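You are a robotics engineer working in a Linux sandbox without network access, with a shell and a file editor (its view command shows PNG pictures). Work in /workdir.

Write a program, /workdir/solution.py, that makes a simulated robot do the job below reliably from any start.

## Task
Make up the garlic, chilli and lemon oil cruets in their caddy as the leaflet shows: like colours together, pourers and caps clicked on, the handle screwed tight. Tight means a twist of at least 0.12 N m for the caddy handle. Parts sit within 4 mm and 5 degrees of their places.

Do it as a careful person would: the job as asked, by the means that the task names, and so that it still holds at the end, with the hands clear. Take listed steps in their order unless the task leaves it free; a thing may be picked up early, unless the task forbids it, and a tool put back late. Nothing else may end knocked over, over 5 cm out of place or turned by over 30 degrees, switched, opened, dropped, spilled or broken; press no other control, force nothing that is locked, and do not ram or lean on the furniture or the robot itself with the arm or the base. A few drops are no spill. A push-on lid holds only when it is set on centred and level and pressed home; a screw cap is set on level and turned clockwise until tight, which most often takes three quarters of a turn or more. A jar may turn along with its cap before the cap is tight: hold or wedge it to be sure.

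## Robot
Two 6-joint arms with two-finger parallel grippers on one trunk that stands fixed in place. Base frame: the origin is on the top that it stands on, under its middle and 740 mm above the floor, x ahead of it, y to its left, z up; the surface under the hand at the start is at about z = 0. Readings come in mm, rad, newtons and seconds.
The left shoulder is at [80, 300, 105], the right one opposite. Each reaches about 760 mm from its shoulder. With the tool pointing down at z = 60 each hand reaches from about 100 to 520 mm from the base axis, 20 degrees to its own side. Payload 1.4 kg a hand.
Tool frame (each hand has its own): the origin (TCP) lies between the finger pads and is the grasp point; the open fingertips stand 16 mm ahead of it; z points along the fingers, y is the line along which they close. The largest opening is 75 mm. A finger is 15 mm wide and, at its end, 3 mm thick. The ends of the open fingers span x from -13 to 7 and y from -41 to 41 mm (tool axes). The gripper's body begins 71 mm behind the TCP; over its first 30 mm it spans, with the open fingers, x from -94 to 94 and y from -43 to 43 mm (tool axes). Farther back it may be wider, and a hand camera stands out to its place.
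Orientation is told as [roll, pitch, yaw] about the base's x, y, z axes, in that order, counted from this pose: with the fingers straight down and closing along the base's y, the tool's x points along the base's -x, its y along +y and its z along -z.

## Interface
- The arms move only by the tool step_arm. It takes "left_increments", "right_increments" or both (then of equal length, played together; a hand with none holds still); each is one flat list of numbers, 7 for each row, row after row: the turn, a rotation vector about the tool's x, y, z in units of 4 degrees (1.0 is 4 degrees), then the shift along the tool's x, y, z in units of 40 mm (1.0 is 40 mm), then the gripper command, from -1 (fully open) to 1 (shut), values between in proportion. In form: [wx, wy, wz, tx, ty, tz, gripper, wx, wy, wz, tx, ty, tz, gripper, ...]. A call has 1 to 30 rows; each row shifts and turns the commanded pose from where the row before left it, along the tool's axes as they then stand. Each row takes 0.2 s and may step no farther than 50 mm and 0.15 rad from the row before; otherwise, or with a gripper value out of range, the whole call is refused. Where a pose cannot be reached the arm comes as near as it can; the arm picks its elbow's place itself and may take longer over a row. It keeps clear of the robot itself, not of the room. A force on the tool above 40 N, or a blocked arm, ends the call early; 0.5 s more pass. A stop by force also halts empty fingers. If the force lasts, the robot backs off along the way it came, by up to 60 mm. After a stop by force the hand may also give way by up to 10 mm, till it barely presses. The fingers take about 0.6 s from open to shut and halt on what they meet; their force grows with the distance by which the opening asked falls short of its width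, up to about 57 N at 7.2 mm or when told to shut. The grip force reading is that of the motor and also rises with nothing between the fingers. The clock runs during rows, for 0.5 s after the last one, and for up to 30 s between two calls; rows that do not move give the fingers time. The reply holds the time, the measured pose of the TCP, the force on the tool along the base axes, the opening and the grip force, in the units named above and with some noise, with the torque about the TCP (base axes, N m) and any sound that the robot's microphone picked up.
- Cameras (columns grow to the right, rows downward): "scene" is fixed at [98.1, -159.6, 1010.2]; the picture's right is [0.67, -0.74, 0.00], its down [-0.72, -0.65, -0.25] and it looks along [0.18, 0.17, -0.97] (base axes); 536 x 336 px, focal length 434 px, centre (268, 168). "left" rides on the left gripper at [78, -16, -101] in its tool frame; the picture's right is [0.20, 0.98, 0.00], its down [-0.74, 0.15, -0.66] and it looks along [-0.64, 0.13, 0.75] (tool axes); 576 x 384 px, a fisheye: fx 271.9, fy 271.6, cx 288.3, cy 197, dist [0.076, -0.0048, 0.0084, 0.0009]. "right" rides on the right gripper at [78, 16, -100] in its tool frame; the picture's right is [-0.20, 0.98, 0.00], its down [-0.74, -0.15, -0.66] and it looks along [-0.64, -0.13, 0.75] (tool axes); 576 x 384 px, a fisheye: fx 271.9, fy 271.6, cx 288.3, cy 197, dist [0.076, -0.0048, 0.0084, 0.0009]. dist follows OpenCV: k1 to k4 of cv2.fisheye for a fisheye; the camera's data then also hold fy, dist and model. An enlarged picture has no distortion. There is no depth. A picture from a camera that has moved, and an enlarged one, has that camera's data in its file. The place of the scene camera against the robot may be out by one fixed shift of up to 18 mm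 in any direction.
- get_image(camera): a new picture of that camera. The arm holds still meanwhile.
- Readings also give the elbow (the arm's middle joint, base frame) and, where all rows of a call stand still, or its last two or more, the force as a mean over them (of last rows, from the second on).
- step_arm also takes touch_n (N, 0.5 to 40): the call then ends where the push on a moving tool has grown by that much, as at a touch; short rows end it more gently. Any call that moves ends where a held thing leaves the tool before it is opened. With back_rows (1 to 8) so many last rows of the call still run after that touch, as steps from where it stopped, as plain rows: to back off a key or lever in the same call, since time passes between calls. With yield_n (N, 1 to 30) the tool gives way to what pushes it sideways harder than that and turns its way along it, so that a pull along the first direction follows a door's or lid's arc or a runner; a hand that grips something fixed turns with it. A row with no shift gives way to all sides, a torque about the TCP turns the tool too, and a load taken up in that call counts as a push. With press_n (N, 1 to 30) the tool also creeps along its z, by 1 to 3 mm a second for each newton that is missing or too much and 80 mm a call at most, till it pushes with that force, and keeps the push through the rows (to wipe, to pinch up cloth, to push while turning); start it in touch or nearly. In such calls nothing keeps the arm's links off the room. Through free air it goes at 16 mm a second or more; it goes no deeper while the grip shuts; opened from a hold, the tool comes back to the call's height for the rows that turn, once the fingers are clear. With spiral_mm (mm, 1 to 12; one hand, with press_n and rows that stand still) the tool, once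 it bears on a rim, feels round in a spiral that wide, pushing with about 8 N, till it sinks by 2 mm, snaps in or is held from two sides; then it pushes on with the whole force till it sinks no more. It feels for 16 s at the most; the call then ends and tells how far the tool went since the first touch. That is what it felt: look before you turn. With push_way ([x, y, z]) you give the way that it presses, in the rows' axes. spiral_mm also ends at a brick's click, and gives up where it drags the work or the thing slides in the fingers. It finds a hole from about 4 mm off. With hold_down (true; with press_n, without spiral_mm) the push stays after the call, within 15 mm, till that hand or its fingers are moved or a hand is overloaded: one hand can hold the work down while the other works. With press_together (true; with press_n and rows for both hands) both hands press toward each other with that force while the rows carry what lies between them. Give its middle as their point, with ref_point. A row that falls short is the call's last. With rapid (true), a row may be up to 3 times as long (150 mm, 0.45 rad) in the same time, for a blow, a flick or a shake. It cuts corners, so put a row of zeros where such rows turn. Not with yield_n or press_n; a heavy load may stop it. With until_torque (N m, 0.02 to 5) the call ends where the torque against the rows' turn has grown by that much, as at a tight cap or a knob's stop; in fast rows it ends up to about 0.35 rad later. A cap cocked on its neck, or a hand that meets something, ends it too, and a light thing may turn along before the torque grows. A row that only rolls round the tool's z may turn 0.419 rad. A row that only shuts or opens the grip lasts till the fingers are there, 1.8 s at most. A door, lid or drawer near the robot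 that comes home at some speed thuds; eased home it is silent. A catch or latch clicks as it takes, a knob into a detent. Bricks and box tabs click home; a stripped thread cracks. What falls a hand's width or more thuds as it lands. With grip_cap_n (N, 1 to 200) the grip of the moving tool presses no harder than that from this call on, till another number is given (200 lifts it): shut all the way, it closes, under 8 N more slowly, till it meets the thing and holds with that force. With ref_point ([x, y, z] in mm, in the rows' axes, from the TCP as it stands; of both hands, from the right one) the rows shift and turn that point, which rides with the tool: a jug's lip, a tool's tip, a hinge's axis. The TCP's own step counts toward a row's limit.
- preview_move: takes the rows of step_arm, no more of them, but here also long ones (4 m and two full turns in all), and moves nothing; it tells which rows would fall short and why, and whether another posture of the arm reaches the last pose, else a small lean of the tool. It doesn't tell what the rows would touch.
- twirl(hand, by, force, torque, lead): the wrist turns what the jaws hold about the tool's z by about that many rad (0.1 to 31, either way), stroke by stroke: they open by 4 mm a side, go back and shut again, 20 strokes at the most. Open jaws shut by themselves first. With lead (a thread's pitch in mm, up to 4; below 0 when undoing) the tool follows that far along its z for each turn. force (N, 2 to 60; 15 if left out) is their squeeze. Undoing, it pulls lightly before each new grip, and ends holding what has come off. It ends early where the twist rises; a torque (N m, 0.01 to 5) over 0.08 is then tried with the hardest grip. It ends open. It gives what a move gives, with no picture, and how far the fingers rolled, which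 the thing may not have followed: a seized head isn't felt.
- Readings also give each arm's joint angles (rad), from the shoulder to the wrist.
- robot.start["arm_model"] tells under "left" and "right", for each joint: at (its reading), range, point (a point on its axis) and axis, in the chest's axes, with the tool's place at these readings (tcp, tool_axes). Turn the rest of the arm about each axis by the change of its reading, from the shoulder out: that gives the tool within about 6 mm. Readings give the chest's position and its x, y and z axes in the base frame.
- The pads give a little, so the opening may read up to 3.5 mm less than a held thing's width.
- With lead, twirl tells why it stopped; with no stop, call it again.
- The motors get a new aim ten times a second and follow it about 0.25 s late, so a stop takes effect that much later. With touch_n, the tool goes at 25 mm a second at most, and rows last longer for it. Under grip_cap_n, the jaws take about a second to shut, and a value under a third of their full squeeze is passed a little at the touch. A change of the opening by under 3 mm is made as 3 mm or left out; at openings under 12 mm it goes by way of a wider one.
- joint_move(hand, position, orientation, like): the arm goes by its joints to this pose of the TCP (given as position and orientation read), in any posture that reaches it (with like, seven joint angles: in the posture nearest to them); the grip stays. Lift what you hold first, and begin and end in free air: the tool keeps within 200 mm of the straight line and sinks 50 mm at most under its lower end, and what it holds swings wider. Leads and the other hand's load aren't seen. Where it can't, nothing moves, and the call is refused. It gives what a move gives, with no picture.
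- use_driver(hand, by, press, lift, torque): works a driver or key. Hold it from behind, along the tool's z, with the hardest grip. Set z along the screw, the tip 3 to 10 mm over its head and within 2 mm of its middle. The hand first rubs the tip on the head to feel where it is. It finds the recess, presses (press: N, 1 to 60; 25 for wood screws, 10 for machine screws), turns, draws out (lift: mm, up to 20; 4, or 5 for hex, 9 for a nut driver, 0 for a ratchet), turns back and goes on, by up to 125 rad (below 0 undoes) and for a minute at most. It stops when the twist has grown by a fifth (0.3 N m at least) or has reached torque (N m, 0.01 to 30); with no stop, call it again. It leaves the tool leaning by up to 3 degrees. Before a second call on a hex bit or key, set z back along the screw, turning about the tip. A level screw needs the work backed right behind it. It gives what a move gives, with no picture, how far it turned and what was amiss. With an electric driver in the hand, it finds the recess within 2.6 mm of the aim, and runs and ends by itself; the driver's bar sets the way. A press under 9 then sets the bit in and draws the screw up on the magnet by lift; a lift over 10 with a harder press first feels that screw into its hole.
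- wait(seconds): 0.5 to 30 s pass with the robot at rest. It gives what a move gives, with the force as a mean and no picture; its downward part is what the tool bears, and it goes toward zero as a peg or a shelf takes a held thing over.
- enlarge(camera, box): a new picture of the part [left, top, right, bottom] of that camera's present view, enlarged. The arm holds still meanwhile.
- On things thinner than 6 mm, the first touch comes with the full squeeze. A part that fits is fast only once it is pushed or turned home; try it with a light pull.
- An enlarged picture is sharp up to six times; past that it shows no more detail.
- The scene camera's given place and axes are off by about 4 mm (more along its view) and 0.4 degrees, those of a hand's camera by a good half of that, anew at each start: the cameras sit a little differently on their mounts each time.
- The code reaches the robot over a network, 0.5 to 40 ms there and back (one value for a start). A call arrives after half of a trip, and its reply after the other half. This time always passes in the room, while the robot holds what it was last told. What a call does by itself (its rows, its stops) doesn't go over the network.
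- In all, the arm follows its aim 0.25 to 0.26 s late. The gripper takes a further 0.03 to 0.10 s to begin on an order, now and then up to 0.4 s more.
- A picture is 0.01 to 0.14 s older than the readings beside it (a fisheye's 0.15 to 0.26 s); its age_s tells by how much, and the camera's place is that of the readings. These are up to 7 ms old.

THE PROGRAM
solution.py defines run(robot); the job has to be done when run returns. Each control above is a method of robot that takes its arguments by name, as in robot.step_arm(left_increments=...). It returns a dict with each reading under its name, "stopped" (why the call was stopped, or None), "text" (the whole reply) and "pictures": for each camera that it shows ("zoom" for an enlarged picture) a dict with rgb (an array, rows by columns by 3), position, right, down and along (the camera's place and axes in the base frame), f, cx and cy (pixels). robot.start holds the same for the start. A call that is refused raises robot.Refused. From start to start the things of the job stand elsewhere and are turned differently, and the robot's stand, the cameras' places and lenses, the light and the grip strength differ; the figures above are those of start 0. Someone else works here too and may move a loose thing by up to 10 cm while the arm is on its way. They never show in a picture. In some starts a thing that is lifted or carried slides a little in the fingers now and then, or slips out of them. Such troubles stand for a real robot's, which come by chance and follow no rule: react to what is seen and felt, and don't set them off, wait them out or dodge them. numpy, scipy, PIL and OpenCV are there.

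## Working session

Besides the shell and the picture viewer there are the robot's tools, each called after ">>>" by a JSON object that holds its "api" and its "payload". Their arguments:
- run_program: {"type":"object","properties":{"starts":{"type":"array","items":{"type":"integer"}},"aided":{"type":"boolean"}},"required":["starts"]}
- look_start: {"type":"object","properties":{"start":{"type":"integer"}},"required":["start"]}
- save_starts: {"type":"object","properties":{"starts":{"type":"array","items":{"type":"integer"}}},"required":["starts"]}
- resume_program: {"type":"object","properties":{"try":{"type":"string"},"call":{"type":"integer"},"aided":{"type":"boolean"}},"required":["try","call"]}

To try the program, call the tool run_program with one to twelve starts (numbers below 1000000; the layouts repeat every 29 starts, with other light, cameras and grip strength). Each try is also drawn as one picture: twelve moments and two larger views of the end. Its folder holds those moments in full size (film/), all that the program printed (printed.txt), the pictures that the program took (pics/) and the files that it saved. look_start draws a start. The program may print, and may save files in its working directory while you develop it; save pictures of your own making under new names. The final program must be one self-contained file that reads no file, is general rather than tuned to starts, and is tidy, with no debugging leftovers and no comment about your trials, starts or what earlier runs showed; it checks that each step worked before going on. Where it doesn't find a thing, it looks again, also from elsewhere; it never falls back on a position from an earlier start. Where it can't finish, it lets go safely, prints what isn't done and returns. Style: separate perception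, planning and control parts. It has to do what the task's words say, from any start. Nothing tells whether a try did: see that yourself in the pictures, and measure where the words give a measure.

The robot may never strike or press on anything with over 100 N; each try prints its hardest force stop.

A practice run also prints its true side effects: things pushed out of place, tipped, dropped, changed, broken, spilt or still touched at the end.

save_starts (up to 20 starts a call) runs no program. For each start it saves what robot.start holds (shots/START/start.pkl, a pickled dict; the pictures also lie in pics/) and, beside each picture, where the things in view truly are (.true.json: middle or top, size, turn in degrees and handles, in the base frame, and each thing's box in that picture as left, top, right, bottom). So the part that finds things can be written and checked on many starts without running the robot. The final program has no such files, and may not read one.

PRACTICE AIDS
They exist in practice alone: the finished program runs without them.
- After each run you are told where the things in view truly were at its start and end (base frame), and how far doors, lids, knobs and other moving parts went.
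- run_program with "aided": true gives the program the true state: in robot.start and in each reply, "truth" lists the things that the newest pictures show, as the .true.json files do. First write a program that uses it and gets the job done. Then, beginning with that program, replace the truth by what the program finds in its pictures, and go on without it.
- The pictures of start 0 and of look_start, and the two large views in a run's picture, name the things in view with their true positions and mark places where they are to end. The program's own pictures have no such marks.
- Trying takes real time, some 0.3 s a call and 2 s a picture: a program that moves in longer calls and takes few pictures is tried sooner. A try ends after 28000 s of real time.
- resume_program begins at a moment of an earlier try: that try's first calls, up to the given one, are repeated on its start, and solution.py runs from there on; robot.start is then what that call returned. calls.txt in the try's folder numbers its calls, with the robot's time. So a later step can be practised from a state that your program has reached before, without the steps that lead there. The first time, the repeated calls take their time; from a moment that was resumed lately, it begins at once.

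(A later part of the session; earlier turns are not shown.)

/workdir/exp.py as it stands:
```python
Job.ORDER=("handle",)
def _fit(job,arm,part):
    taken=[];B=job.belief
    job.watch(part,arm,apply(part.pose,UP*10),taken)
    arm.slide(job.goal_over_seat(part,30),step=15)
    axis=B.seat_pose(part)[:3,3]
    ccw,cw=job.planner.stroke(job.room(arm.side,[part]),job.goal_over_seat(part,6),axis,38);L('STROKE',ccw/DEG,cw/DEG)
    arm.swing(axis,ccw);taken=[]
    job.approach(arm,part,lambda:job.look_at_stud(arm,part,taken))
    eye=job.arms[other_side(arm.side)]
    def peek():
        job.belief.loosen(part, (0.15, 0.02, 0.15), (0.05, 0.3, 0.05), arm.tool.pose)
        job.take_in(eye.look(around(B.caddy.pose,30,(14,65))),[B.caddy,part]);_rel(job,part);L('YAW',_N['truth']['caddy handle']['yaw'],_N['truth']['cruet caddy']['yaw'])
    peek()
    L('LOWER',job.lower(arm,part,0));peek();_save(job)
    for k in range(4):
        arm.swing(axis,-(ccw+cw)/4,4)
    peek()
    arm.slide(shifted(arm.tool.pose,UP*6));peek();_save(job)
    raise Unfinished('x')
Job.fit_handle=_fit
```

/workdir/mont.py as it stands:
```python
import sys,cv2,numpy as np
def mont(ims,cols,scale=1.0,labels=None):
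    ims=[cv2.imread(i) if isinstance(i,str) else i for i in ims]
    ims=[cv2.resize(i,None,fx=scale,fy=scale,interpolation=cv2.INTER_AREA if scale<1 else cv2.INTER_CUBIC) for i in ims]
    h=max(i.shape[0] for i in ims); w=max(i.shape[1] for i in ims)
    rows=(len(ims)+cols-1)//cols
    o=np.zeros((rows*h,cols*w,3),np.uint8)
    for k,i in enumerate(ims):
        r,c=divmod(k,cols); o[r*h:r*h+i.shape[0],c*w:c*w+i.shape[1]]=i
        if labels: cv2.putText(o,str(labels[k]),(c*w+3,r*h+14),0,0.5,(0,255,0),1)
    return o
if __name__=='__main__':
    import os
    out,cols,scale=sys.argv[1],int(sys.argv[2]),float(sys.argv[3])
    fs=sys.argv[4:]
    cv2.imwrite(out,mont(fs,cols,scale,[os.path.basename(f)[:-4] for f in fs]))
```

```bash
cd /workdir; cat src/e_plan.py
```

```text
# ======================================================================
# Planning: room for the arm
# ======================================================================

def finger_points():
    """Points on one finger, closed to the middle, as (x, y, z, radius)."""
    rows = []
    for z in (16, 11, 5, -2, -10, -19, -29, -40, -50, -60):
        back = -5.6 - 0.9 * (16 - z)
        thick = np.interp(-z, [-15, 12, 24, 60], [3, 7.7, 12.4, 27])
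        rows += [(x, y, z, 0) for x in np.linspace(back, 5.6, 2 + int((5.6 - back) / 12))
                 for y in (0, thick)]
    return np.array(rows)


FINGER_POINTS = finger_points()
HAND_BALLS = np.array(
    [(x, y, -72, 13) for x in (-80, -60, -40, -20, 0) for y in (-52, -31, -10, 10, 31, 52)]
    + [(-44, 0, z, 36) for z in (-105, -135, -165)] + [(x, 0, -122, 13) for x in (5, 25, 45, 62)])
CAMERA_BALL = np.array([85, 18, -110, 24])
OWN_FOOT_RADIUS, OWN_FOOT_TOP = 55.0, 170.0


def hand_balls(side, opening):
    """The hand in its tool's frame, as balls."""
    finger = FINGER_POINTS + [0, opening / 2, 0, 0]
    return np.vstack([finger, finger * [1, -1, 1, 1], HAND_BALLS,
                      CAMERA_BALL * [1, -1 if side == "left" else 1, 1, 1]])


def part_balls(kind, where):
    """A part with this pose, as balls along its axis."""
    rows = []
    for radius, foot, top in BULK[kind]:
        for z in np.linspace(foot, top, 2 + int((top - foot) / 12)):
            rows += [(*apply(where, radius * level(k * math.pi / 4) + UP * z), 0) for k in range(8)]
    return np.array(rows)


def moved(balls, by):
    return np.column_stack([apply(by, balls[:, :3]), balls[:, 3]])


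def link_balls(points):
    """The arm from its shoulder to its wrist, as balls; points are its joints."""
    shares = np.linspace(0, 1, 6)[:, None]
    middles = np.vstack([a + shares * (b - a) for a, b in zip(points[1:4], points[2:5])])
    return np.column_stack([middles, np.repeat([45, 45, 40], 6)])


class Obstacles:
    """Upright boxes with rounded corners, each in a frame of its own."""

    def __init__(self):
        self.frames, self.sizes = np.zeros((0, 4, 4)), np.zeros((0, 5))

    def add(self, where, radius, foot, top, half=(0, 0)):
        self.frames = np.concatenate([self.frames, inverse(where)[None]])
        self.sizes = np.vstack([self.sizes, [*half, radius, foot, top]])

    def add_part(self, part, swell=0.0):
        if part.kind == "tray":
            self.add(part.pose, 0, -10, TRAY_FLOOR - 2, TRAY_HALF)
            for k in range(4):
                half = np.abs(level((k + 1) * math.pi / 2)[:2]) * (TRAY_HALF - 2)
                middle = level(k * math.pi / 2) * [*TRAY_HALF - 2, 0]
                self.add(part.pose @ pose(middle), 1, -10, TRAY_RIM - 1.5, half)
            return
        for radius, foot, top in BULK[part.kind]:
            self.add(part.pose, radius + swell, foot, top)

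    def gaps(self, balls):
        """How far each ball stays from the nearest obstacle."""
        local = balls[:, :3] @ self.frames[:, :3, :3].transpose(0, 2, 1) + self.frames[:, None, :3, 3]
        sizes = self.sizes[:, None]
        out = np.maximum(np.abs(local[..., :2]) - sizes[..., :2], 0)
        beside = np.hypot(out[..., 0], out[..., 1]) - sizes[..., 2]
        above = np.maximum(sizes[..., 3] - local[..., 2], local[..., 2] - sizes[..., 4])
        apart = np.where((beside > 0) & (above > 0), np.hypot(beside, above),
                         np.maximum(beside, above))
        return apart.min(axis=0) - balls[:, 3]


class Room:
    """What one arm has to keep clear of, and how much room it has in a posture."""

    JOINT_MARGIN = 2.5 * DEG

    def __init__(self, belief, side, without=()):
        self.belief, self.tool = belief, belief.tools[side]
        self.kinematics = self.tool.kinematics
        self.things, self.own_foot = Obstacles(), Obstacles()
        self.own_foot.add(pose([*self.kinematics.base[:2], 0]), OWN_FOOT_RADIUS, 0, OWN_FOOT_TOP)
        self.add_fixtures()
        for part in belief.found_parts():
            if part not in without and part.root is not self.tool:
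                self.things.add_part(part)
        held = belief.held_by(self.tool)
        self.load = np.zeros((0, 4)) if held is None else part_balls(held.kind, held.local)

    def add_fixtures(self):
        """The table, the camera's pole, the leaflet behind the parts, and the other arm."""
        belief = self.belief
        self.things.add(pose(), 5000, -500, -2)
        self.things.add(pose(), 55, 0, 1000)
        infuser_x = [part.middle[0] for part in belief.parts.values()
                     if part.kind == "infuser stand" and part.known]
        front = max(infuser_x, default=345) + 75
        self.things.add(pose([front + 200, -180, 0], rot([0, 0.3, 0])), 0, -100, 340, (191, 290))
        other = next(tool for tool in belief.tools.values() if tool is not self.tool)
        tool, points, _ = other.kinematics.chain(other.joints)
        for a, b in zip([points[0] * [1, 1, 0], *points[1:4]], points[1:5]):
            self.things.add(pose(a, rot_onto(UP, unit(b - a))), 60, -40, norm(b - a) + 40)
        self.things.add(tool @ pose([5, 0, 0]), 20, -200, 20, (90, 45))

    def cover_unknown(self, top):
        """Takes the whole table to be filled up to this height."""
        self.things.add(pose([600, 0, 0]), 0, -100, top, (460, 900))

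    def joints(self, tool):
        """The true joint angles for a tool pose, and their least margin; None if out of reach."""
        joints = self.kinematics.solve(tool)
        if joints is None:
            return None, -1.0
        margin = self.margin(joints)
        return (joints if margin > self.JOINT_MARGIN else None), margin

    def margin(self, joints):
        read = self.tool.joints_to_read(joints, 1)
        low, high = self.kinematics.limits.T
        straight = read[2] - 28 * DEG
        return min((read - low).min(), (high - read).min(), straight)

    def gap(self, joints, opening, loaded=True):
        """The least gap between the arm, with what it holds, and anything else."""
        tool, points, _ = self.kinematics.chain(joints)
        hand = hand_balls(self.tool.side, opening)
        if loaded:
            hand = np.vstack([hand, self.load])
        hand = moved(hand, tool)
        return min(self.things.gaps(np.vstack([hand, link_balls(points)])).min(),
                   self.own_foot.gaps(hand).min())

    def sight_gap(self, tool, target, spare):
        """How widely the camera's line of sight passes things, but for its last stretch."""
        eye = apply(tool, self.tool.camera.local[:3, 3])
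        steps = np.arange(spare, max(norm(eye - target), spare + 1), 8.0)[:, None]
        line = target + steps * unit(eye - target)
        return self.things.gaps(np.column_stack([line, np.zeros(len(line))])).min()

    # ---- paths

    def leg_is_free(self, a, b, opening, needed):
        """Whether the straight way between two postures keeps the gap that needed asks for."""
        share = 0.0
        length = np.abs(b - a) @ [600, 600, 450, 330, 260, 140] + 1
        while share < 1:
            joints = a + share * (b - a)
            gap = self.gap(joints, opening)
            spare = gap - needed(joints)
            if spare < 0:
                return False
            share += max(spare, 12) / length
        return True

    def path(self, goal, opening, margin=14.0):
        """Postures that lead from the present one to goal with room to spare; None if none do."""
        start = self.tool.joints
        ends = [(self.kinematics.chain(q)[0], self.gap(q, opening)) for q in (start, goal)]

        def needed(joints):
            here = self.kinematics.chain(joints)[0][:3, 3]
            return min(margin, *(gap - 1.5 + 0.12 * norm(here - end[:3, 3]) for end, gap in ends))

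        def length(route):
            return sum(np.abs(b - a) @ [5, 4, 3, 2, 1.5, 1] for a, b in zip(route[:-1], route[1:]))

        ways_out, ways_in = ([None, *self.raised(end, opening, needed)] for end, _ in ends)
        routes = [[q for q in (start, a, b, goal) if q is not None] for a in ways_out for b in ways_in]
        known = {}
        for route in sorted(routes, key=length):
            legs = list(zip(route[:-1], route[1:]))
            if any(known.get((id(a), id(b))) is False for a, b in legs):
                continue
            for a, b in legs[::2] + legs[1::2]:
                if (id(a), id(b)) not in known:
                    known[id(a), id(b)] = self.leg_is_free(a, b, opening, needed)
                if not known[id(a), id(b)]:
                    break
            else:
                return route[1:]
        return None

    def raised(self, tool, opening, needed):
        """Free postures above a tool pose, tilted outward as far as the wrist needs it."""
        outward = level(heading_of(tool[:3, 3] - self.kinematics.base))
        postures = []
        for rise, back in itertools.product((35, 75, 120, 180, 240), (0, 70)):
            higher = shifted(tool, UP * rise - outward * back)
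            for tilt in np.arange(0, 61, 10) * DEG:
                joints, _ = self.joints(turned(higher, np.cross(outward, UP) * tilt, higher[:3, 3]))
                if joints is not None:
                    if self.gap(joints, opening) > needed(joints):
                        postures.append(joints)
                    break
        return postures


# ======================================================================
# Planning: grasps and views
# ======================================================================

# A way to take a part: the arm, the tool's pose in the part's frame, the opening
# to come with, and how high above the part the hand first stops to look.
Pick = namedtuple("Pick", "cost side grasp opening rise")
# A way to put a part down: the tool's poses from the seat back to where it comes from.
Placing = namedtuple("Placing", "cost way")
LEAST_GAP = 3.0
HOVER = 14.0


def grasp_in_part(kind, tilt, reach):
    """The tool's pose on a part: tilted from its axis, the tips reaching so far past the axis."""
    pinch = np.array([-1.0, 0, FINGERTIP - reach])
    rotation = tool_rotation(0, tilt)
    corners = np.array([(-5.6, 0, FINGERTIP), (5.6, 0, FINGERTIP)]) - pinch
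    height = HANDLING[kind].lowest - (corners @ rotation.T)[:, 2].min()
    return pose(UP * height - rotation @ pinch, rotation)


def spun(angle):
    return pose(rotation=rot(UP * angle))


def upright_like(part_pose, seat):
    """The seat's pose, turned about its axis to be as near as can be to the part's."""
    return pose(seat[:3, 3], rot_onto(part_pose[:3, 2], seat[:3, 2]) @ part_pose[:3, :3])


class Planner:
    """Chooses arms, grasps and places to look from."""

    HEADINGS = np.arange(0, 360, 15) * DEG
    TILTS = np.array([20, 25, 15, 30, 10, 35, 40, 45, 50, 0, -10, -20]) * DEG
    SIDE_TILTS = np.array([55, 60, 70, 80, 90, -55, -60, -70]) * DEG

    def __init__(self, belief):
        self.belief = belief
        self.random = np.random.default_rng(0)

    @staticmethod
    def posture_cost(room, tools):
        """How awkward the tool poses are for the arm; None if one is out of reach."""
        cost = 0.0
        for tool in tools:
            joints, margin = room.joints(tool)
            if joints is None:
                return None
            cost = max(cost, 3 * ramp(margin, 14 * DEG, 2 * DEG) ** 2
                       + 0.25 * (joints[4] - math.pi / 2) ** 2 + 0.08 * joints[5] ** 2)
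        return cost

    @staticmethod
    def crowding_cost(room, tools, opening):
        """How near the hand comes to things at these poses; None if too near."""
        gap = min(room.gap(room.kinematics.solve(tool), opening, False) for tool in tools)
        return None if gap < LEAST_GAP else 3 * ramp(gap, 7.5, LEAST_GAP) ** 2

    def station(self, room, options, opening, target, spare, limit=math.inf):
        """The cheapest of several runs of tool poses to work along: (cost, index), or None."""
        costs = [self.posture_cost(room, tools) for tools in options]
        best = None
        for cost, index in sorted((cost, i) for i, cost in enumerate(costs) if cost is not None):
            if cost >= limit:
                break
            tools = options[index]
            cost += 1.5 * ramp(room.sight_gap(tools[0], target, spare), 10, -10)
            crowding = self.crowding_cost(room, tools, opening) if cost < limit else None
            if crowding is not None and cost + crowding < limit:
                limit = cost + crowding
                best = limit, index
        return best

    def placing(self, room, part, grasp, limit=math.inf):
        """The best way to bring a part in this grasp to its seat, or None.

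        The handle comes in sideways between two cruets, the other parts from above.
        """
        handling, seat = HANDLING[part.kind], self.belief.seat_pose(part)
        top = UP * (handling.clear + HOVER)
        shifts = [[0 * top, top / 3, 2 * top / 3, top]]
        if part.kind == "handle":
            gaps = [seat[:3, :3] @ -unit(ring_place(colour) * [1, 1, 0]) for colour in COLOURS]
            shifts = [[0 * top, top, top + 50 * gap, top + 105 * gap] for gap in gaps]
        options = [[shifted(seat @ spun(heading) @ grasp, shift) for shift in way]
                   for way in shifts for heading in self.HEADINGS]
        if part.kind == "handle":
            load = part_balls(part.kind, inverse(grasp))
            options = [way for way in options if room.things.gaps(moved(load, way[-1])).min() > 8]
        best = self.station(room, options, handling.width + 10, apply(seat, UP * handling.entry),
                            38, limit)
        return best and Placing(best[0], options[best[1]])

    def stroke(self, room, tool, axis, opening):
        """How far the tool can swing about an upright axis: counter-clockwise, and clockwise."""
        ends = []
        for way in (1, -1):
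            angle = 0.0
            while angle < 100 * DEG:
                joints, margin = room.joints(turned(tool, UP * way * (angle + 4 * DEG), axis))
                if margin < 5 * DEG or room.gap(joints, opening, False) < 5:
                    break
                angle += 4 * DEG
            ends.append(angle)
        return ends

    def grasp_options(self, part):
        """Grasps that suit the way the part rests: (cost, pose on the part, its turns about it)."""
        if part.upright:
            for tilt in self.TILTS:
                yield 4 * (tilt - (10 if HANDLING[part.kind].push else 20) * DEG) ** 2, grasp_in_part(part.kind, tilt, 7), self.HEADINGS
            return
        down = heading_of(-UP @ part.pose[:3, :3])
        for tilt, reach in itertools.product(self.SIDE_TILTS, (7, 4.5, 3)):
            yield (0.5 * (abs(tilt) - 50 * DEG) + 0.2 * (7 - reach),
                   grasp_in_part(part.kind, tilt, reach), [down + (0 if tilt > 0 else math.pi)])

    def picking(self, room, part, grasp, turns, limit):
        """The best way for one arm to come at a part with this grasp, or None."""
        best = None
        rise = 45.0 if not part.upright else max(45.0, height_of(part.kind) - grasp[2, 3] + 30)
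        options = [[shifted(part.pose @ spun(turn) @ grasp, UP * up)
                    for up in (0, 10, 25, rise)] for turn in turns]
        target = apply(part.pose, UP * grasp[2, 3])
        for spare, extra in ((16, 0), (11, 0.5), (7, 1.5)):
            opening = HANDLING[part.kind].width + spare + 5 * (part.kind == "infuser")
            found = self.station(room, options, opening, target, 38, limit - extra)
            if found:
                limit = found[0] + extra
                best = Pick(limit, room.tool.side, spun(turns[found[1]]) @ grasp, opening, rise)
        return best

    def pick(self, part):
        """The best pick after which the same hand can seat the part, or None."""
        best = None
        for side in SIDES:
            room, room_after = Room(self.belief, side), Room(self.belief, side, [part])
            for cost, grasp, turns in self.grasp_options(part):
                limit = (best.cost if best else math.inf) - cost
                pick = self.picking(room, part, grasp, turns, limit)
                placing = pick and self.placing(room_after, part, grasp, limit - pick.cost)
                if placing:
                    best = pick._replace(cost=cost + pick.cost + placing.cost)
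        return best

    # ---- views

    def high_postures(self, room, count):
        """Free postures, drawn at random, in which the camera looks down on the table."""
        draw, base = self.random.uniform, room.kinematics.base
        for _ in range(count):
            azimuth = draw(-1.5, 1.0) * np.sign(base[1])
            place = base * [1, 1, 0] + draw(90, 400) * level(azimuth) + UP * draw(130, 330)
            rotation = tool_rotation(azimuth, draw(5, 45) * DEG) @ rot(UP * draw(-2, 2))
            rotation = rot(level(azimuth) * draw(-0.5, 0.5)) @ rotation
            joints, _ = room.joints(pose(place, rotation))
            if joints is not None:
                yield joints, pose(place, rotation)

    def sight_worth(self, tool, tool_pose, points, best_distance):
        """How well the camera would see each point from this tool pose, from 0 to 1."""
        camera = tool_pose @ tool.camera.local
        seen = apply(inverse(camera), points)
        uv, distance = tool.lens.project(seen), np.linalg.norm(seen, axis=1)
        inside = np.minimum(uv, tool.lens.size - uv).min(axis=1)
        steep = (camera[2, 3] - points[:, 2]) / distance
        hidden = gripper_hides(tool.opening, tool.camera.local[:3, 3],
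                               apply(tool.camera.local, seen), 8)
        return (ramp(inside, 15, 45) * ramp(steep, 0.25, 0.6) * ~hidden * (seen[:, 2] > 0)
                * np.minimum(1, (best_distance / distance) ** 2))

    def view(self, rooms, points, weights, best_distance):
        """Arms and postures that would see most of the weighted points, best first."""
        views = []
        for room in rooms:
            tool = room.tool
            for joints, tool_pose in self.high_postures(room, 500):
                worth = weights @ self.sight_worth(tool, tool_pose, points, best_distance)
                views.append((worth * (1 - 0.03 * np.abs(joints - tool.joints).sum()), room, joints))
        views.sort(key=lambda view: -view[0])
        return ((room, joints) for _, room, joints in views
                if room.gap(joints, room.tool.opening) > 20)

    def close_view(self, room, sight, target, taken):
        """Free postures that see a target past all in sight, across the lines taken; best first."""
        tool, views = room.tool, []
        for joints, tool_pose in self.high_postures(room, 2500):
            line = unit(apply(tool_pose, tool.camera.local[:3, 3]) - target)
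            fresh = min((1 - (line @ other) ** 2 for other in taken), default=1)
            worth = self.sight_worth(tool, tool_pose, target[None], 220)[0] * (0.05 + fresh)
            if worth > 0:
                views.append((worth * (1 - 0.03 * np.abs(joints - tool.joints).sum()),
                              joints, tool_pose))
        views.sort(key=lambda view: -view[0])
        return (joints for _, joints, tool_pose in views
                if sight.sight_gap(tool_pose, target, 22) > 7 and room.gap(joints, tool.opening) > 20)

    @staticmethod
    def parking(room):
        """A posture high up and out of the way on the arm's own side."""
        azimuth = 0.45 * np.sign(room.kinematics.base[1])
        place = room.kinematics.base * [1, 1, 0] + 190 * level(azimuth) + UP * 300
        return room.kinematics.solve(pose(place, tool_rotation(azimuth, 36 * DEG)))
```

```bash
cd /workdir; cat src/f_control.py src/g_job.py
```

```text
# ======================================================================
# Control: moving the arms and taking pictures
# ======================================================================

class Setback(Exception):
    """A step did not go as planned; the job takes stock and tries anew."""


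def eased(count):
    """Shares of a way, one for each row, that start and end gently."""
    shares = np.arange(1, count + 1) / count
    return shares ** 2 * (3 - 2 * shares)


def between(a, b, share):
    turn = rot_vector(a[:3, :3].T @ b[:3, :3])
    return pose(a[:3, 3] + share * (b[:3, 3] - a[:3, 3]), a[:3, :3] @ rot(share * turn))


def steps_in(a, b, shift, turn):
    """How many steps of this shift and turn lie between two poses."""
    change = twist_of(inverse(a) @ b)
    return max(norm(change[:3]) / shift, norm(change[3:]) / turn)


class Arm:
    """One arm. Goals are true poses; the belief turns them into what the motors are told."""

    ROW_SHIFT, ROW_TURN = 42.0, 0.135

    def __init__(self, robot, belief, side):
        self.robot, self.belief, self.side = robot, belief, side
        self.tool = belief.tools[side]
        self.asked = MAX_OPENING
        self.wood = wood_colour(robot.start["pictures"][side]["rgb"])
        self.reply, self.heard = robot.start, ""

    def take(self, reply):
        self.reply, self.heard = reply, str(reply.get("heard", ""))
        for side, tool in self.belief.tools.items():
            self.belief.take_reading(side, read_pose(reply, side))
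            tool.opening = reply[side + "_width"]
        return reply

    def send(self, changes, still=1, opening=None, **options):
        """Moves the tool by these changes of pose, a row for each; tells why it stopped, if so.

        A new opening is taken on half way.
        """
        twists = [twist_of(change) for change in changes] + [np.zeros(6)] * still
        rows = []
        for twist in twists:
            if opening is not None and len(rows) >= len(changes) // 2:
                self.asked = float(np.clip(opening, 0, MAX_OPENING))
            rows.append([*twist[3:] / (4 * DEG), *twist[:3] / 40, 1 - 2 * self.asked / MAX_OPENING])
        for first in range(0, len(rows), 30):
            flat = [round(float(value), 5) for row in rows[first:first + 30] for value in row]
            reply = self.take(self.robot.step_arm(**{self.side + "_increments": flat}, **options))
            if reply["stopped"]:
                return reply["stopped"]
        return None

    def trace(self, readings, start=None, **options):
        """Moves the tool through these poses, as they would be read."""
        poses = [self.tool.reading if start is None else start, *readings]
        return self.send([inverse(a) @ b for a, b in zip(poses[:-1], poses[1:])], **options)

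    def to_read(self, goal):
        reading = self.tool.pose_to_read(goal)
        if reading is None:
            raise Setback("a pose is out of reach")
        return reading

    def follow(self, route, opening=None):
        """Goes through these true postures, straight in the joints from one to the next."""
        chain, readings = self.tool.kinematics.chain, []
        stops = [self.tool.read_joints, *map(self.tool.joints_to_read, route)]
        for a, b in zip(stops[:-1], stops[1:]):
            coarse = [chain(a + share * (b - a))[0] for share in np.linspace(0, 1, 9)]
            steps = 8 * max(steps_in(p, q, self.ROW_SHIFT, self.ROW_TURN)
                            for p, q in zip(coarse[:-1], coarse[1:]))
            readings += [chain(a + share * (b - a))[0] for share in eased(int(1.5 * steps) + 2)]
        stopped = self.trace(readings, opening=opening)
        if stopped or steps_in(self.tool.reading, readings[-1], 15, 5 * DEG) > 1:
            raise Setback(f"the {self.side} arm did not get through: {stopped}")

    def slide(self, goal, step=20.0, **options):
        """Goes straight to a true pose; tells why it stopped, if so."""
        here, there = self.tool.reading, self.to_read(goal)
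        count = int(1.5 * steps_in(here, there, step, step / 250)) + 1
        return self.trace([between(here, there, share) for share in eased(count)], **options)

    def miss(self, goal, point):
        """How far a point that rides with the tool is from where the goal puts it."""
        return apply(goal @ inverse(self.tool.pose), point) - point

    def settle(self, goal, point=None, within=0.35, tries=4):
        """Nudges the tool, against the joints' friction, till it stands at the goal."""
        riding = np.zeros(3) if point is None else apply(inverse(self.tool.pose), point)
        for _ in range(tries):
            miss = self.miss(goal, apply(self.tool.pose, riding))
            miss[2] -= np.clip(miss[2], -1, 1)
            square = steps_in(self.tool.pose, goal, math.inf, 0.8 * DEG) < 1
            if square and norm(miss * [1, 1, 0.6]) < within:
                return
            stopped = self.slide(shifted(self.tool.pose, miss) if square else goal)
            if stopped:
                raise Setback(f"the {self.side} hand met something: {stopped}")

    def set_opening(self, opening):
        self.send([], still=3, opening=opening)
        return self.tool.opening

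    def press(self, point, most):
        """Pushes straight down through a point, harder and harder; tells whether it clicked."""
        start = command = self.tool.reading
        point, clicked = apply(start @ inverse(self.tool.pose), point), False
        for force in np.arange(3, most + 1, 3):
            here = shifted(start, UP * (self.tool.reading[2, 3] - start[2, 3]))
            if norm(self.tool.reading[:3, 3] - here[:3, 3]) > 6:
                break
            aim = self.tool.kinematics.aim_for(here, -force * UP, point)
            stopped = self.send([inverse(command) @ aim], still=0)
            command = self.tool.reading if stopped else aim
            clicked = "snap" in self.heard or "click" in self.heard
            if stopped or clicked:
                break
        here = shifted(start, UP * (self.tool.reading[2, 3] - start[2, 3]))
        self.trace([between(command, here, share) for share in eased(4)], command)
        return clicked

    def swing(self, axis, angle, push=0.0, pace=0.09, **options):
        """Turns the tool about an upright axis through a point, pushing down on it meanwhile."""
        point = apply(self.tool.reading @ inverse(self.tool.pose), axis)
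        shares = np.r_[0, eased(int(1.5 * abs(angle) / pace) + 1), 1]
        readings = [self.to_read(turned(self.tool.pose, UP * angle * share, axis)) for share in shares]
        aims = [self.tool.kinematics.aim_for(reading, -push * UP, point) for reading in readings[:-1]]
        return self.trace([*aims, readings[-1]], **options)

    def look(self, focus=None):
        """A view from where the hand stands, enlarged around these points if they are few."""
        box = None if focus is None else self.box_around(focus)
        if box is None:
            reply = self.robot.get_image(camera=self.side)
        else:
            reply = self.robot.enlarge(camera=self.side, box=box)
        picture = Picture(next(iter(reply["pictures"].values())), self.wood)
        return View(self.belief, self.tool, picture)

    def box_around(self, points):
        lens = self.tool.lens
        uv = np.clip(lens.project(apply(inverse(self.tool.camera.pose), points)), 0, lens.size)
        low, high = uv.min(axis=0), uv.max(axis=0)
        side = max(110, (high - low).max() + 30)
        if side > 330:
            return None
        corner = np.clip((low + high - side) / 2, 0, lens.size - side).astype(int)
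        return [int(v) for v in (*corner, *(corner + int(side)))]


# ======================================================================
# The job
# ======================================================================

class Unfinished(Exception):
    """The job cannot go on."""


def around(where, radius, heights):
    """Points that frame an upright stretch of a thing with this pose."""
    return apply(where, [radius * level(k * math.pi / 4) + UP * z for k in range(8) for z in heights])


class Job:
    ORDER = ("cruet", "infuser", "pourer", "cap", "handle")
    NEIGHBOURS = {"caddy": (), "cruet": ("cruet", "handle"), "handle": ("cruet",),
                  "infuser": ("infuser", "pourer"), "pourer": ("infuser", "pourer"),
                  "cap": ("cap", "pourer")}

    def __init__(self, robot):
        self.robot, self.belief = robot, Belief(robot.start)
        self.planner = Planner(self.belief)
        self.arms = {side: Arm(robot, self.belief, side) for side in SIDES}
        self.parked = set()
        self.sightings = {part: 0 for part in self.belief.parts.values()}
        self.finger_looks = {side: 0 for side in SIDES}

    def parts_of(self, *kinds):
        return [part for kind in kinds for part in self.belief.parts.values() if part.kind == kind]

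    # ---- getting about

    def room(self, side, without=()):
        room = Room(self.belief, side, without)
        if not self.belief.part("handle").found:
            room.cover_unknown(228)
        elif not all(part.found for part in self.parts_of("cruet", "infuser", "caddy")):
            room.cover_unknown(125)
        return room

    def travel(self, arm, joints, opening=None):
        """Takes the arm to a posture along a free path."""
        route = self.room(arm.side).path(joints, max(opening or 0, arm.tool.opening))
        if route is None:
            raise Setback(f"the {arm.side} arm has no free path")
        self.parked.discard(arm.side)
        arm.follow(route, opening)

    def park(self, arm):
        if arm.side not in self.parked:
            self.travel(arm, self.planner.parking(self.room(arm.side)))
            self.parked.add(arm.side)

    def use(self, side):
        """The arm of this side, once the other one is out of the way."""
        self.park(self.arms[other_side(side)])
        return self.arms[side]

    def rise(self, arm):
        """Lifts a hand straight up from where it starts, tilting it as far as the wrist needs."""
        room, start, route = self.room(arm.side), arm.tool.pose, []
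        outward = level(heading_of(start[:3, 3] - room.kinematics.base))
        for height in (170, 215, 275):
            higher = shifted(start, UP * (height - start[2, 3]))
            for tilt in np.arange(0, 61, 3) * DEG:
                joints, margin = room.joints(
                    turned(higher, np.cross(outward, UP) * tilt, higher[:3, 3]))
                if margin > 4 * DEG:
                    route.append(joints)
                    break
        arm.follow(route)

    # ---- looking

    def take_in(self, view, parts=None):
        """Follows the parts (or all) in a view, and gives the verdict on each."""
        verdicts = {}
        for part in parts or self.parts_of("caddy", "pourer", "cruet", "infuser", "cap", "handle", "tray"):
            if part.found:
                verdicts[part] = view.follow(part)
                self.sightings[part] += verdicts[part] == SEEN
                part.known |= self.sightings[part] >= 2
        return verdicts

    def likely_place(self, part):
        if part.known:
            return part.middle * [1, 1, 0]
        near = [other.middle for other in self.parts_of(*self.NEIGHBOURS[part.kind]) if other.found]
        return np.mean(near, axis=0) * [1, 1, 0] if near else None

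    def search(self, parts):
        """Looks from more and more places till each part has been seen twice."""
        x, y = np.meshgrid(*(np.arange(a, b, 40) for a, b in WORK_AREA.T))
        points = np.column_stack([x.ravel(), y.ravel(), np.full(x.size, 20.0)])
        unseen = {part: np.ones(len(points)) for part in parts}
        for _ in range(16):
            wanted = [part for part in parts if not part.found or self.sightings[part] < 2]
            if not wanted:
                return
            goals, weights = [points], [np.zeros(len(points))]
            for part in wanted:
                if part.found:
                    goals.append(apply(part.pose, [0 * UP, UP * height_of(part.kind)]))
                    weights.append([0.5, 0.5])
                    continue
                place = self.likely_place(part)
                if place is None:
                    chance = np.exp(-0.5 * (((points - [300, 50, 20]) / [90, 300, 1]) ** 2).sum(axis=1))
                else:
                    chance = np.exp(-0.5 * (np.linalg.norm(points - place, axis=1) / 90) ** 2) + 0.01
                weights[0] += chance * unseen[part] / (chance @ unseen[part])
            view = self.look_out(np.vstack(goals), np.concatenate(weights))
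            self.take_stock(view, wanted)
            worth = self.planner.sight_worth(view.tool, view.tool.pose, points, 400)
            for part in parts:
                unseen[part] *= 1 - 0.85 * worth
        lost = [part.name for part in parts if not part.found]
        if lost:
            raise Unfinished("not found: " + ", ".join(lost))

    def look_out(self, points, weights, distance=330):
        """A view from where most of the weighted points are in sight."""
        rooms = [self.room(side) for side in SIDES]
        for room, joints in itertools.islice(self.planner.view(rooms, points, weights, distance), 12):
            try:
                arm = self.use(room.tool.side)
                self.travel(arm, joints)
            except Setback:
                continue
            view = arm.look()
            if self.finger_looks[arm.side] < 3 and self.belief.held_by(arm.tool) is None:
                self.finger_looks[arm.side] += view.follow_fingers()
            return view
        raise Unfinished("no place to look from")

    def take_stock(self, view, wanted):
        """Follows all that has been found, and looks for those of the wanted that have not."""
        for part, verdict in self.take_in(view).items():
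            if verdict == MISSING and part in wanted and self.sightings[part] < 2:
                part.found = False
        for part in wanted:
            if not part.found and self.find(view, part):
                self.sightings[part] = 1

    def find(self, view, part):
        place = self.likely_place(part)
        place, radius = (np.zeros(3), 900) if place is None else (place, 330)
        if part.kind == "handle" and radius > 330:
            return False
        may_lie = part.kind == "cap" or (part.known and part.kind != "caddy")
        return view.find(part, place, radius) or (may_lie and view.find(part, place, radius, True))

    def lose(self, part, why):
        """Notes that a part is no longer where it was believed to be."""
        if part.parent is not None:
            self.belief.attach(part, None)
        part.found = part.seated = False
        self.sightings[part] = 0
        raise Setback(f"the {part.name} {why}")

    def survey(self):
        for arm in self.arms.values():
            picture = Picture(self.robot.start["pictures"][arm.side], arm.wood)
            self.finger_looks[arm.side] += View(self.belief, arm.tool, picture).follow_fingers()
        for arm in self.arms.values():
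            self.rise(arm)
        self.search(self.parts_of("caddy", "pourer", "infuser", "cruet", "cap", "handle"))
        self.belief.place_tray()
        for part in self.parts_of("infuser", "handle"):
            stand = self.belief.part(part.kind + " stand", part.colour)
            self.belief.put(stand, part, pose())
            self.belief.attach(stand, None)
            stand.known = stand.found = True

    # ---- picking up

    def pick(self, part):
        plan = self.planner.pick(part)
        if plan is None:
            raise Unfinished(f"no way to take the {part.name}")
        arm = self.use(plan.side)
        joints, _ = self.room(plan.side).joints(shifted(part.pose @ plan.grasp, UP * plan.rise))
        self.travel(arm, joints, plan.opening)
        planned = part.middle
        for rise in (20, 0, None):
            focus = around(part.pose, width_of(part.kind) / 2 + 6, (0, height_of(part.kind)))
            verdict = self.take_in(arm.look(focus), [part, self.belief.tray])[part]
            if verdict != SEEN:
                self.lose(part, "is not where it was")
            if norm(part.middle - planned) > 14:
                raise Setback(f"the {part.name} has moved")
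            goal = shifted(part.pose @ plan.grasp, UP * (rise or 0))
            if rise is not None:
                arm.settle(shifted(goal, UP * (arm.tool.pose[2, 3] - goal[2, 3])), within=2.0)
                stopped = arm.slide(goal, **({} if rise else {"touch_n": 12}))
                if stopped:
                    raise Setback(f"the hand met something by the {part.name}: {stopped}")
            arm.settle(goal, within=2.0 if rise else 0.6)
        self.grip(arm, part)

    def grip(self, arm, part):
        width = HANDLING[part.kind].width
        opening = arm.set_opening(width - 9)
        if not -4.5 < opening - width < 1.5:
            arm.set_opening(max(opening, width) + 12)
            arm.slide(shifted(arm.tool.pose, UP * 40))
            raise Setback(f"the fingers did not close on the {part.name}")
        self.belief.grasp(part, arm.tool)
        arm.slide(shifted(arm.tool.pose, UP * 30))
        self.check_hold(arm, part)

    def check_hold(self, arm, part):
        if arm.tool.opening < HANDLING[part.kind].width - 6:
            self.lose(part, "slipped out of the fingers")

    # ---- putting in place

    def goal_over_seat(self, part, rise):
        """The tool's pose that holds the part upright, so high above its seat."""
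        seat = self.belief.seat_pose(part) @ pose(UP * rise)
        return upright_like(part.pose, seat) @ inverse(part.local)

    def supports_of(self, part):
        """What the part will rest on, from the caddy up."""
        support = self.belief.seat_of(part)[0]
        return [support] if support.kind == "caddy" else [*self.supports_of(support), support]

    def look_at_fit(self, arm, part):
        """Sees where the held part and its seat are."""
        handling, supports = HANDLING[part.kind], self.supports_of(part)
        radius = width_of(part.kind) / 2 + 6
        focus = np.vstack([around(part.pose, radius, (0, min(height_of(part.kind), 100))),
                           around(self.belief.seat_pose(part), max(radius, 28), (-SIGHT_BELOW[part.kind], 0))])
        self.belief.loosen(part, (0.15, 0.02, 0.15), (0.05, 0.3, 0.05), arm.tool.pose)
        verdicts = self.take_in(arm.look(focus), [*supports, part])
        of_supports = [verdicts[support] for support in supports]
        if MISSING in of_supports and SEEN not in of_supports:
            self.lose(self.belief.caddy, "is not where it was")
        if verdicts[part] != SEEN:
            raise Setback(f"the {part.name} is not seen in the fingers")

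    def height_over_seat(self, part):
        return apply(inverse(self.belief.seat_pose(part)), part.pose[:3, 3])[2]

    def watch(self, part, holder, target, taken):
        """Looks at a part and its seat with the free hand, from a new side if there is one."""
        arm = self.arms[other_side(holder.side)]
        room, sight = self.room(arm.side), self.room(arm.side, [part, self.belief.caddy])
        for joints in itertools.islice(self.planner.close_view(room, sight, target, taken), 6):
            try:
                self.travel(arm, joints)
            except Setback:
                continue
            taken.append(unit(arm.tool.camera.pose[:3, 3] - target))
            self.take_in(arm.look())
            return arm
        raise Setback(f"there is no place to watch the {part.name} from")

    def deliver(self, part):
        arm, handling = self.use(part.parent.side), HANDLING[part.kind]
        room = self.room(arm.side)
        placing = self.planner.placing(room, part, inverse(part.local))
        if placing is None:
            raise Unfinished(f"no way to seat the {part.name}")
        self.travel(arm, room.joints(placing.way[-1])[0])
        self.check_hold(arm, part)
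        self.take_in(arm.look())
        if part.kind == "handle":
            return self.fit_handle(arm, part)
        self.approach(arm, part, lambda: self.look_at_fit(arm, part))
        self.insert(arm, part)

    def approach(self, arm, part, look):
        """Comes down to just above where the fit gets close, looking on the way."""
        handling = HANDLING[part.kind]
        for height in (handling.clear + 7, handling.entry + 4):
            arm.settle(self.goal_over_seat(part, height), part.pose[:3, 3], 1.0)
            look()
        arm.settle(self.goal_over_seat(part, handling.entry + 2), part.pose[:3, 3], 0.5)

    def lower(self, arm, part, to):
        """Lowers a part in small steps, keeping it centred, till it is there or bears on something."""
        entry, aim = HANDLING[part.kind].entry, self.height_over_seat(part)
        while aim > to:
            aim = max(to, aim - (3.5 if aim > entry - 9 else 14))
            stopped = arm.slide(self.goal_over_seat(part, aim), step=8)
            if stopped or self.height_over_seat(part) > aim + 2.5:
                before = self.height_over_seat(part)
                arm.press(part.middle, 6)
                aim = self.height_over_seat(part)
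                if aim > before - 1.5:
                    break
        return self.height_over_seat(part)

    def insert(self, arm, part):
        handling = HANDLING[part.kind]
        height = self.lower(arm, part, 0.5 if handling.push else -1)
        if height > 5:
            arm.slide(self.goal_over_seat(part, handling.clear + HOVER))
            raise Setback(f"the {part.name} did not go in")
        if handling.push:
            arm.press(part.middle, handling.push)
        self.belief.let_drift(arm.tool, 0.5)
        self.belief.loosen(part, (1, 0.02, 1), (0.1, 1, 0.1), arm.tool.pose)
        self.look_at_fit(arm, part)
        self.release(arm, part)

    def look_at_stud(self, arm, part, taken):
        caddy = self.belief.caddy
        eye = self.watch(part, arm, apply(caddy.pose, UP * STUD_TOP), taken)
        self.belief.loosen(part, (0.15, 0.02, 0.15), (0.05, 0.3, 0.05), arm.tool.pose)
        self.take_in(eye.look(around(caddy.pose, 30, (CADDY_FLOOR, 70))), [caddy, part])

    def release(self, arm, part):
        support, local = self.belief.seat_of(part)
        arm.set_opening(HANDLING[part.kind].width + 12)
        self.belief.put(part, support, upright_like(inverse(support.pose) @ part.pose, local))
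        self.belief.loosen(part, (0.6, 0.6, 3), (1, 1, 0))
        arm.slide(shifted(arm.tool.pose, UP * 25))
        focus = around(part.pose, 35, (-20, height_of(part.kind)))
        self.take_in(arm.look(focus), [*self.supports_of(part), part])
        part.seated = True

    def make_up(self, part):
        """Gets one part into its place, whatever state it is in."""
        for _ in range(8):
            try:
                lost = [p for p in (*self.supports_of(part), part) if not p.found]
                if lost:
                    self.search(lost)
                if not part.held:
                    self.pick(part)
                self.deliver(part)
                return
            except Setback as setback:
                print("Trying again:", setback)
        raise Unfinished(f"the {part.name} is not in its place")

    def run(self):
        self.survey()
        for kind in self.ORDER:
            for part in self.parts_of(kind):
                self.make_up(part)
        for arm in self.arms.values():
            self.park(arm)


SIGHT_BELOW = {"cruet": 0, "infuser": -45, "pourer": 65, "cap": 42, "handle": 0}


def run(robot):
    try:
        Job(robot).run()
    except Unfinished as why:
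        print("Not done:", why)
```

```bash
cd /workdir; cat src/z_debug.py build.py ed.py lg.sh dev.py; ls runs runs/019_start1
```

```text
# ---------------- debug (not in the final program)
import json, os, pickle, sys, time, traceback
cv2.setNumThreads(1)
np.set_printoptions(precision=2, suppress=True, linewidth=200)
CFG = json.load(open('/workdir/cfg.json'))
_LOG = open('log.txt', 'w'); _N = {'call': 0, 'pic': 0, 'view': None, 'rgb': None, 't': 0, 'truth': {}}
TN={'white cruet':'garlic oil cruet','red cruet':'chilli oil cruet','yellow cruet':'lemon oil cruet','white infuser':'garlic infuser','red infuser':'chilli infuser','yellow infuser':'lemon infuser','caddy':'cruet caddy','handle':'caddy handle','tray':'pourer tray',**{c+' pourer':c+' pourer' for c in('white','red','yellow')},**{c+' cap':c+' spout cap' for c in('white','red','yellow')}}
def L(*a):
    _LOG.write(' '.join(str(x) for x in a) + '\n'); _LOG.flush()
_print = print
def print(*a):
    _print(*a); L('PRINT', *a)
os.makedirs('ov', exist_ok=True); _REC = open('rec.pkl', 'wb'); _SNAP = open('snap.pkl', 'wb')
class Proxy:
    def __init__(s, r):
        s._r = r; s.start = r.start; s.Refused = r.Refused; pickle.dump(('start', None, r.start), _REC)
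    def __getattr__(s, name):
        def call(**k):
            if name in ('get_image', 'enlarge'): _flush_view()
            rep = getattr(s._r, name)(**k); _N['call'] += 1
            pickle.dump((name, k, rep), _REC); _REC.flush()
            for t in rep.get('truth') or []:
                if isinstance(t, dict): _N['truth'][t['name']] = t
            if name in ('get_image', 'enlarge'):
                _N['pic'] += 1; _N['rgb'] = next(iter(rep['pictures'].values()))['rgb']
                L(f"#{_N['call']} PIC {_N['pic']}", k)
            elif 't' in rep:
                side = k.get('hand') or ('left' if 'left_increments' in k else 'right')
                o = {a: b for a, b in k.items() if 'increments' not in a and a != 'push_way'}
                extra = [l for l in rep['text'].split('\n') if not l.startswith(('t:', 'left', 'right', 'chest', 'truth'))]
                L(f"#{_N['call']} {name[:4]} {side[0]} n={len(k.get(side + '_increments', [])) // 7} t={rep['t']} p={rep[side + '_position']} F={rep.get(side + '_mean force', rep[side + '_ft_force'])} M={rep[side + '_torque']} w={rep[side + '_width']}", o or '', rep['stopped'] or '', ' | '.join(extra)[:300])
            else: L(f"#{_N['call']} {name}", rep['text'][:500])
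            return rep
        return call
def _flush_view():
    v = _N['view']
    if v is None or 'marks' not in v.__dict__: return
    pickle.dump((_N['pic'], v.snap()), _SNAP); _SNAP.flush()
    k = 1.5; rgb = _N['rgb']
    im = cv2.resize(np.clip(rgb[..., ::-1] * min(2.5, 120 / np.mean(rgb[..., 1])), 0, 255).astype(np.uint8), None, fx=k, fy=k, interpolation=cv2.INTER_CUBIC)
    for uv, col in v.marks:
        for u in (uv + .5) * k: cv2.circle(im, tuple(int(x) for x in np.round(u * 4 - 2)), 3, col, -1, shift=2)
    cv2.imwrite(f"ov/{_N['pic']:03d}.jpg", im[::-1, ::-1], [1, 88]); _N['view'] = None
def _wrap(cls, name, before=None, after=None):
    f = getattr(cls, name)
    def g(*a, **k):
        if before: before(*a, **k)
        r = f(*a, **k)
        if after: after(r, *a, **k)
        return r
    setattr(cls, name, g)
_FITS = []
def _look(r, arm, *a, **k):
    _N['view'] = r; r.marks = []; r.state = None
    def keep():
        r.state = dict(side=arm.side, camera=r.tool.camera.pose, tool=r.tool.pose, reading=r.tool.reading, opening=r.tool.opening, wood=arm.wood, parts={p.name: p.pose for p in r.belief.found_parts()})
    keep(); r.keep = keep; r.snap = lambda: r.state
def _mark(v, part, col):
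    sp = inverse(v.tool.camera.pose) @ part.pose; o, _ = v.outline(part, sp)
    if 'marks' in v.__dict__: v.keep(); v.marks.append((v.picture.project(apply(sp, o.points)), col))
def _fits():
    s = ' '.join('-(%.2f)' % sh if f is None else 'm%.2f t%.2f s%.0f v%.2f;' % (f.matched, f.tinted, f.surprise, sh) for f, _, sh in _FITS[-6:]); any_ = any(f is not None for f, _, _ in _FITS); _FITS.clear(); return s, any_
def _before_follow(v, part):
    _FITS.clear(); _N['was'] = inverse(v.tool.pose) @ part.pose
def _follow(r, v, part):
    s, any_ = _fits()
    if any_:
        _mark(v, part, (0, 255, 0) if r == SEEN else (255, 0, 255)); now = inverse(v.tool.pose) @ part.pose
        d = v.tool.pose[:3, :3] @ (apply(now, UP * height_of(part.kind) / 2) - apply(_N['was'], UP * height_of(part.kind) / 2))
        t = _N['truth'].get(TN.get(part.name))
        L('    ', part.name, r, s, 'd', d, 'at', part.middle.round(1), 'lean %.1f' % (lean_of(part.pose) / DEG), 'true %s %s' % (np.round(t['centre'], 1), t['tilt']) if t else '')
def _find(r, v, part, *a):
    s, any_ = _fits()
    if r: _mark(v, part, (255, 255, 0))
    if any_: L('    FIND', part.name, a[2:], r, s, part.middle.round(1) if r else '')
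_wrap(Arm, 'look', after=_look)
_wrap(View, 'fit', after=lambda r, *a, **k: _FITS.append(r))
_wrap(View, 'follow', _before_follow, _follow)
_wrap(View, 'find', lambda *a: _FITS.clear(), _find)
def _rel(job, part):
    sup, loc = job.belief.seat_of(part); rel, H = job.belief.relation(part, sup)
    L('    REL', part.name, 'off', job.belief.seat_pose(part)[:3, :3] @ (rel[:3, 3] - loc[:3, 3]), 'lean %.1f' % (lean_of(rel) / DEG), 'sig', np.sqrt(np.diag(job.belief.spread(H)))[:3])
_wrap(Job, 'look_at_fit', after=lambda r, job, arm, part: _rel(job, part))
_wrap(Job, 'look_at_stud', after=lambda r, job, arm, part, t: _rel(job, part))
_wrap(Job, 'release', after=lambda r, job, arm, part: _rel(job, part))
_wrap(Planner, 'pick', after=lambda r, pl, part: L('PLAN', part.name, r and (r.side, 'cost %.1f tilt %.0f open %.0f' % (r.cost, np.arccos(-r.grasp[2, 2]) / DEG, r.opening))))
for _n in ('search', 'pick', 'grip', 'deliver', 'insert', 'release', 'make_up'):
    _wrap(Job, _n, lambda job, *a, _n=_n, **k: L('==', _n, [getattr(x, 'name', '') for x in a], 'cpu %.0f' % time.process_time()))
class _P(pickle.Pickler):
    def persistent_id(s, o):
        if isinstance(o, Proxy): return 'robot'
        if isinstance(o, type) and globals().get(o.__name__) is o: return o.__name__
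class _U(pickle.Unpickler):
    def persistent_load(s, n): return _N['robot'] if n == 'robot' else globals()[n]
def _save(job, *a, **k):
    for t in job.belief.tools.values(): t.lens.image = None
    with open(f"state_{_N['call']}.pkl", 'wb') as f: _P(f).dump(job)
for _n in ('make_up', 'insert', 'deliver'): _wrap(Job, _n, _save)
if CFG.get('resume'):
    def _init(job, robot):
        _N['robot'] = robot; _N['call'] = CFG['call']
        old = _U(open(f"/workdir/runs/{CFG['resume']}/state_{CFG['call']}.pkl", 'rb')).load()
        job.__dict__.update(old.__dict__)
    Job.__init__ = _init; Job.survey = lambda job: None
    _mk = Job.make_up; Job.make_up = lambda job, part: None if part.seated else _mk(job, part)
if os.path.exists('/workdir/exp.py'): exec(open('/workdir/exp.py').read())
_run = run
def run(robot):
    try:
        _run(Proxy(robot))
    except Exception:
        print(traceback.format_exc()[-900:])
    _flush_view()
    print('calls', _N['call'], 'pics', _N['pic'], 'cpu %.0f' % time.process_time())
import glob,sys
fs=sorted(glob.glob('/workdir/src/[a-y]_*.py' if 'final' in sys.argv else '/workdir/src/[a-z]_*.py'))
s=''.join(open(f).read() for f in fs);compile(s,'solution.py','exec');open('/workdir/solution.py','w').write(s)
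def sub(p,a,b):
    p='/workdir/src/'+[f for f in __import__('os').listdir('/workdir/src') if f.startswith(p+'_')][0]
    s=open(p).read(); assert s.count(a)==1,(p,s.count(a),a); open(p,'w').write(s.replace(a,b))
def cut(p,a,b,new):
    p='/workdir/src/'+[f for f in __import__('os').listdir('/workdir/src') if f.startswith(p+'_')][0]
    s=open(p).read(); i=s.index(a); j=s.index(b,i+1) if b else len(s); open(p,'w').write(s[:i]+new+s[j:])
#!/bin/bash
# lg.sh run 'from pattern' lines [grep filter]
f=$(ls -d runs/$1* | head -1)/log.txt
sed -n "/$2/,\$p" $f | grep -E "${4:-.}" | sed -E "s/\{'camera': '([lr])[a-z]*', 'box': /\1 /; s/, / /g; s/ +/ /g" | cut -c1-${W:-170} | head -$3
import glob,pickle,time,sys
exec(compile(''.join(open(f).read() for f in sorted(glob.glob('/workdir/src/[a-y]_*.py'))),'/workdir/_all.py','exec'))
open('/workdir/_all.py','w').write(''.join(open(f).read() for f in sorted(glob.glob('/workdir/src/[a-y]_*.py'))))
from truth import truth
from mont import mont
np.set_printoptions(precision=2,suppress=True,linewidth=200)
TN={'white cruet':'garlic oil cruet','red cruet':'chilli oil cruet','yellow cruet':'lemon oil cruet','white infuser':'garlic infuser','red infuser':'chilli infuser','yellow infuser':'lemon infuser','caddy':'cruet caddy','handle':'caddy handle','tray':'pourer tray',**{c+' pourer':c+' pourer' for c in('white','red','yellow')},**{c+' cap':c+' spout cap' for c in('white','red','yellow')}}
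def overlay(view,rgb,parts=None,k=1.5,gain=1.4):
    im=cv2.resize(np.clip(rgb[...,::-1]*gain,0,255).astype(np.uint8),None,fx=k,fy=k,interpolation=cv2.INTER_CUBIC)
    for p in parts or view.belief.found_parts():
        sp=inverse(view.tool.camera.pose)@p.pose;o,_=view.outline(p,sp)
        for u in (view.picture.project(apply(sp,o.points))+.5)*k: cv2.circle(im,tuple(np.round(u*4-2).astype(int)),3,(0,255,0),-1,shift=2)
    return im[::-1,::-1].copy()
def stream(f):
    with open(f,'rb') as h:
        while True:
            try: yield pickle.load(h)
            except Exception: return
def load(run):
    """pics[n] = raw picture dict, snaps[n] = belief after picture n"""
    run=sorted(glob.glob(f'/workdir/runs/{run}*'))[0]
    pics={};n=0
    for name,k,rep in stream(run+'/rec.pkl'):
        if name in('get_image','enlarge'): n+=1;pics[n]=next(iter(rep['pictures'].values()))
    return pics,dict(stream(run+'/snap.pkl'))
runs:
002_start1
004_start0
005_start4
006_start21
006_start4
007_start4
010_start1
011_start1
012_start1
013_start1
014_start1
015_start1
016_start1
017_start1
018_start1
019_start1

runs/019_start1:
calls.txt
film
film.png
log.txt
ov
pics
printed.txt
rec.pkl
snap.pkl
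solution.py
state_359.pkl
state_368.pkl
state_397.pkl
state_404.pkl
```

```bash
cd /workdir; python3 mont.py view/m.png 4 0.45 runs/019_start1/ov/010.jpg runs/019_start1/ov/011.jpg runs/019_start1/ov/012.jpg runs/019_start1/ov/013.jpg; cat runs/019_start1/printed.txt | tail -20; tail -5 runs/019_start1/calls.txt | cut -c1-200; cat shots/1/pics/*scene*.true.json | head -c 1500
```

```text
Not done: x
calls 404 pics 13 cpu 11
400 511.2 s step_arm
401 513.7 s step_arm
402 513.8 s enlarge
403 514.9 s step_arm
404 515.0 s enlarge
{"time_s": 0.0, "things": [{"name": "cruet caddy", "centre": [251.0, 138.0, 15.0], "size": [176.0, 176.0, 30.0], "yaw": -3.0, "tilt": 0, "foot_top_z": [0.0, 30.0], "box": [226, 169, 293, 236]}, {"name": "garlic oil cruet", "centre": [258.0, 337.0, 62.0], "size": [52.0, 52.0, 115.0], "yaw": -90.0, "tilt": 0, "foot_top_z": [4.0, 119.0]}, {"name": "garlic infuser", "centre": [390.0, -180.0, 54.0], "size": [36.0, 36.0, 99.0], "yaw": -90.0, "tilt": 0, "foot_top_z": [4.0, 103.0], "box": [350, 103, 368, 124]}, {"name": "chilli oil cruet", "centre": [370.0, 337.0, 62.0], "size": [52.0, 52.0, 115.0], "yaw": -90.0, "tilt": 0, "foot_top_z": [4.0, 119.0]}, {"name": "chilli infuser", "centre": [390.0, -30.0, 54.0], "size": [36.0, 36.0, 99.0], "yaw": -90.0, "tilt": 0, "foot_top_z": [4.0, 103.0], "box": [298, 119, 313, 140]}, {"name": "lemon oil cruet", "centre": [280.0, 435.0, 62.0], "size": [52.0, 52.0, 115.0], "yaw": -90.0, "tilt": 0, "foot_top_z": [4.0, 119.0], "box": [125, 210, 148, 235]}, {"name": "lemon infuser", "centre": [390.0, -105.0, 54.0], "size": [36.0, 36.0, 99.0], "yaw": -90.0, "tilt": 0, "foot_top_z": [4.0, 103.0], "box": [324, 111, 341, 132]}, {"name": "white pourer", "centre": [312.0, -105.0, 33.0], "size": [47.0, 47.0, 58.0], "yaw": -90.0, "tilt":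 0, "foot_top_z": [4.0, 62.0], "box": [330, 144, 349, 163]}, {"name": "white spout cap", "centre": [246.0, -35.0, 15.0], "size": [16.0, 16.0, 22.0], "yaw": -90.0, "tilt": 0, "foot_top_z": [4.0, 26.0], "box": [319, 181, 326, 188]
```

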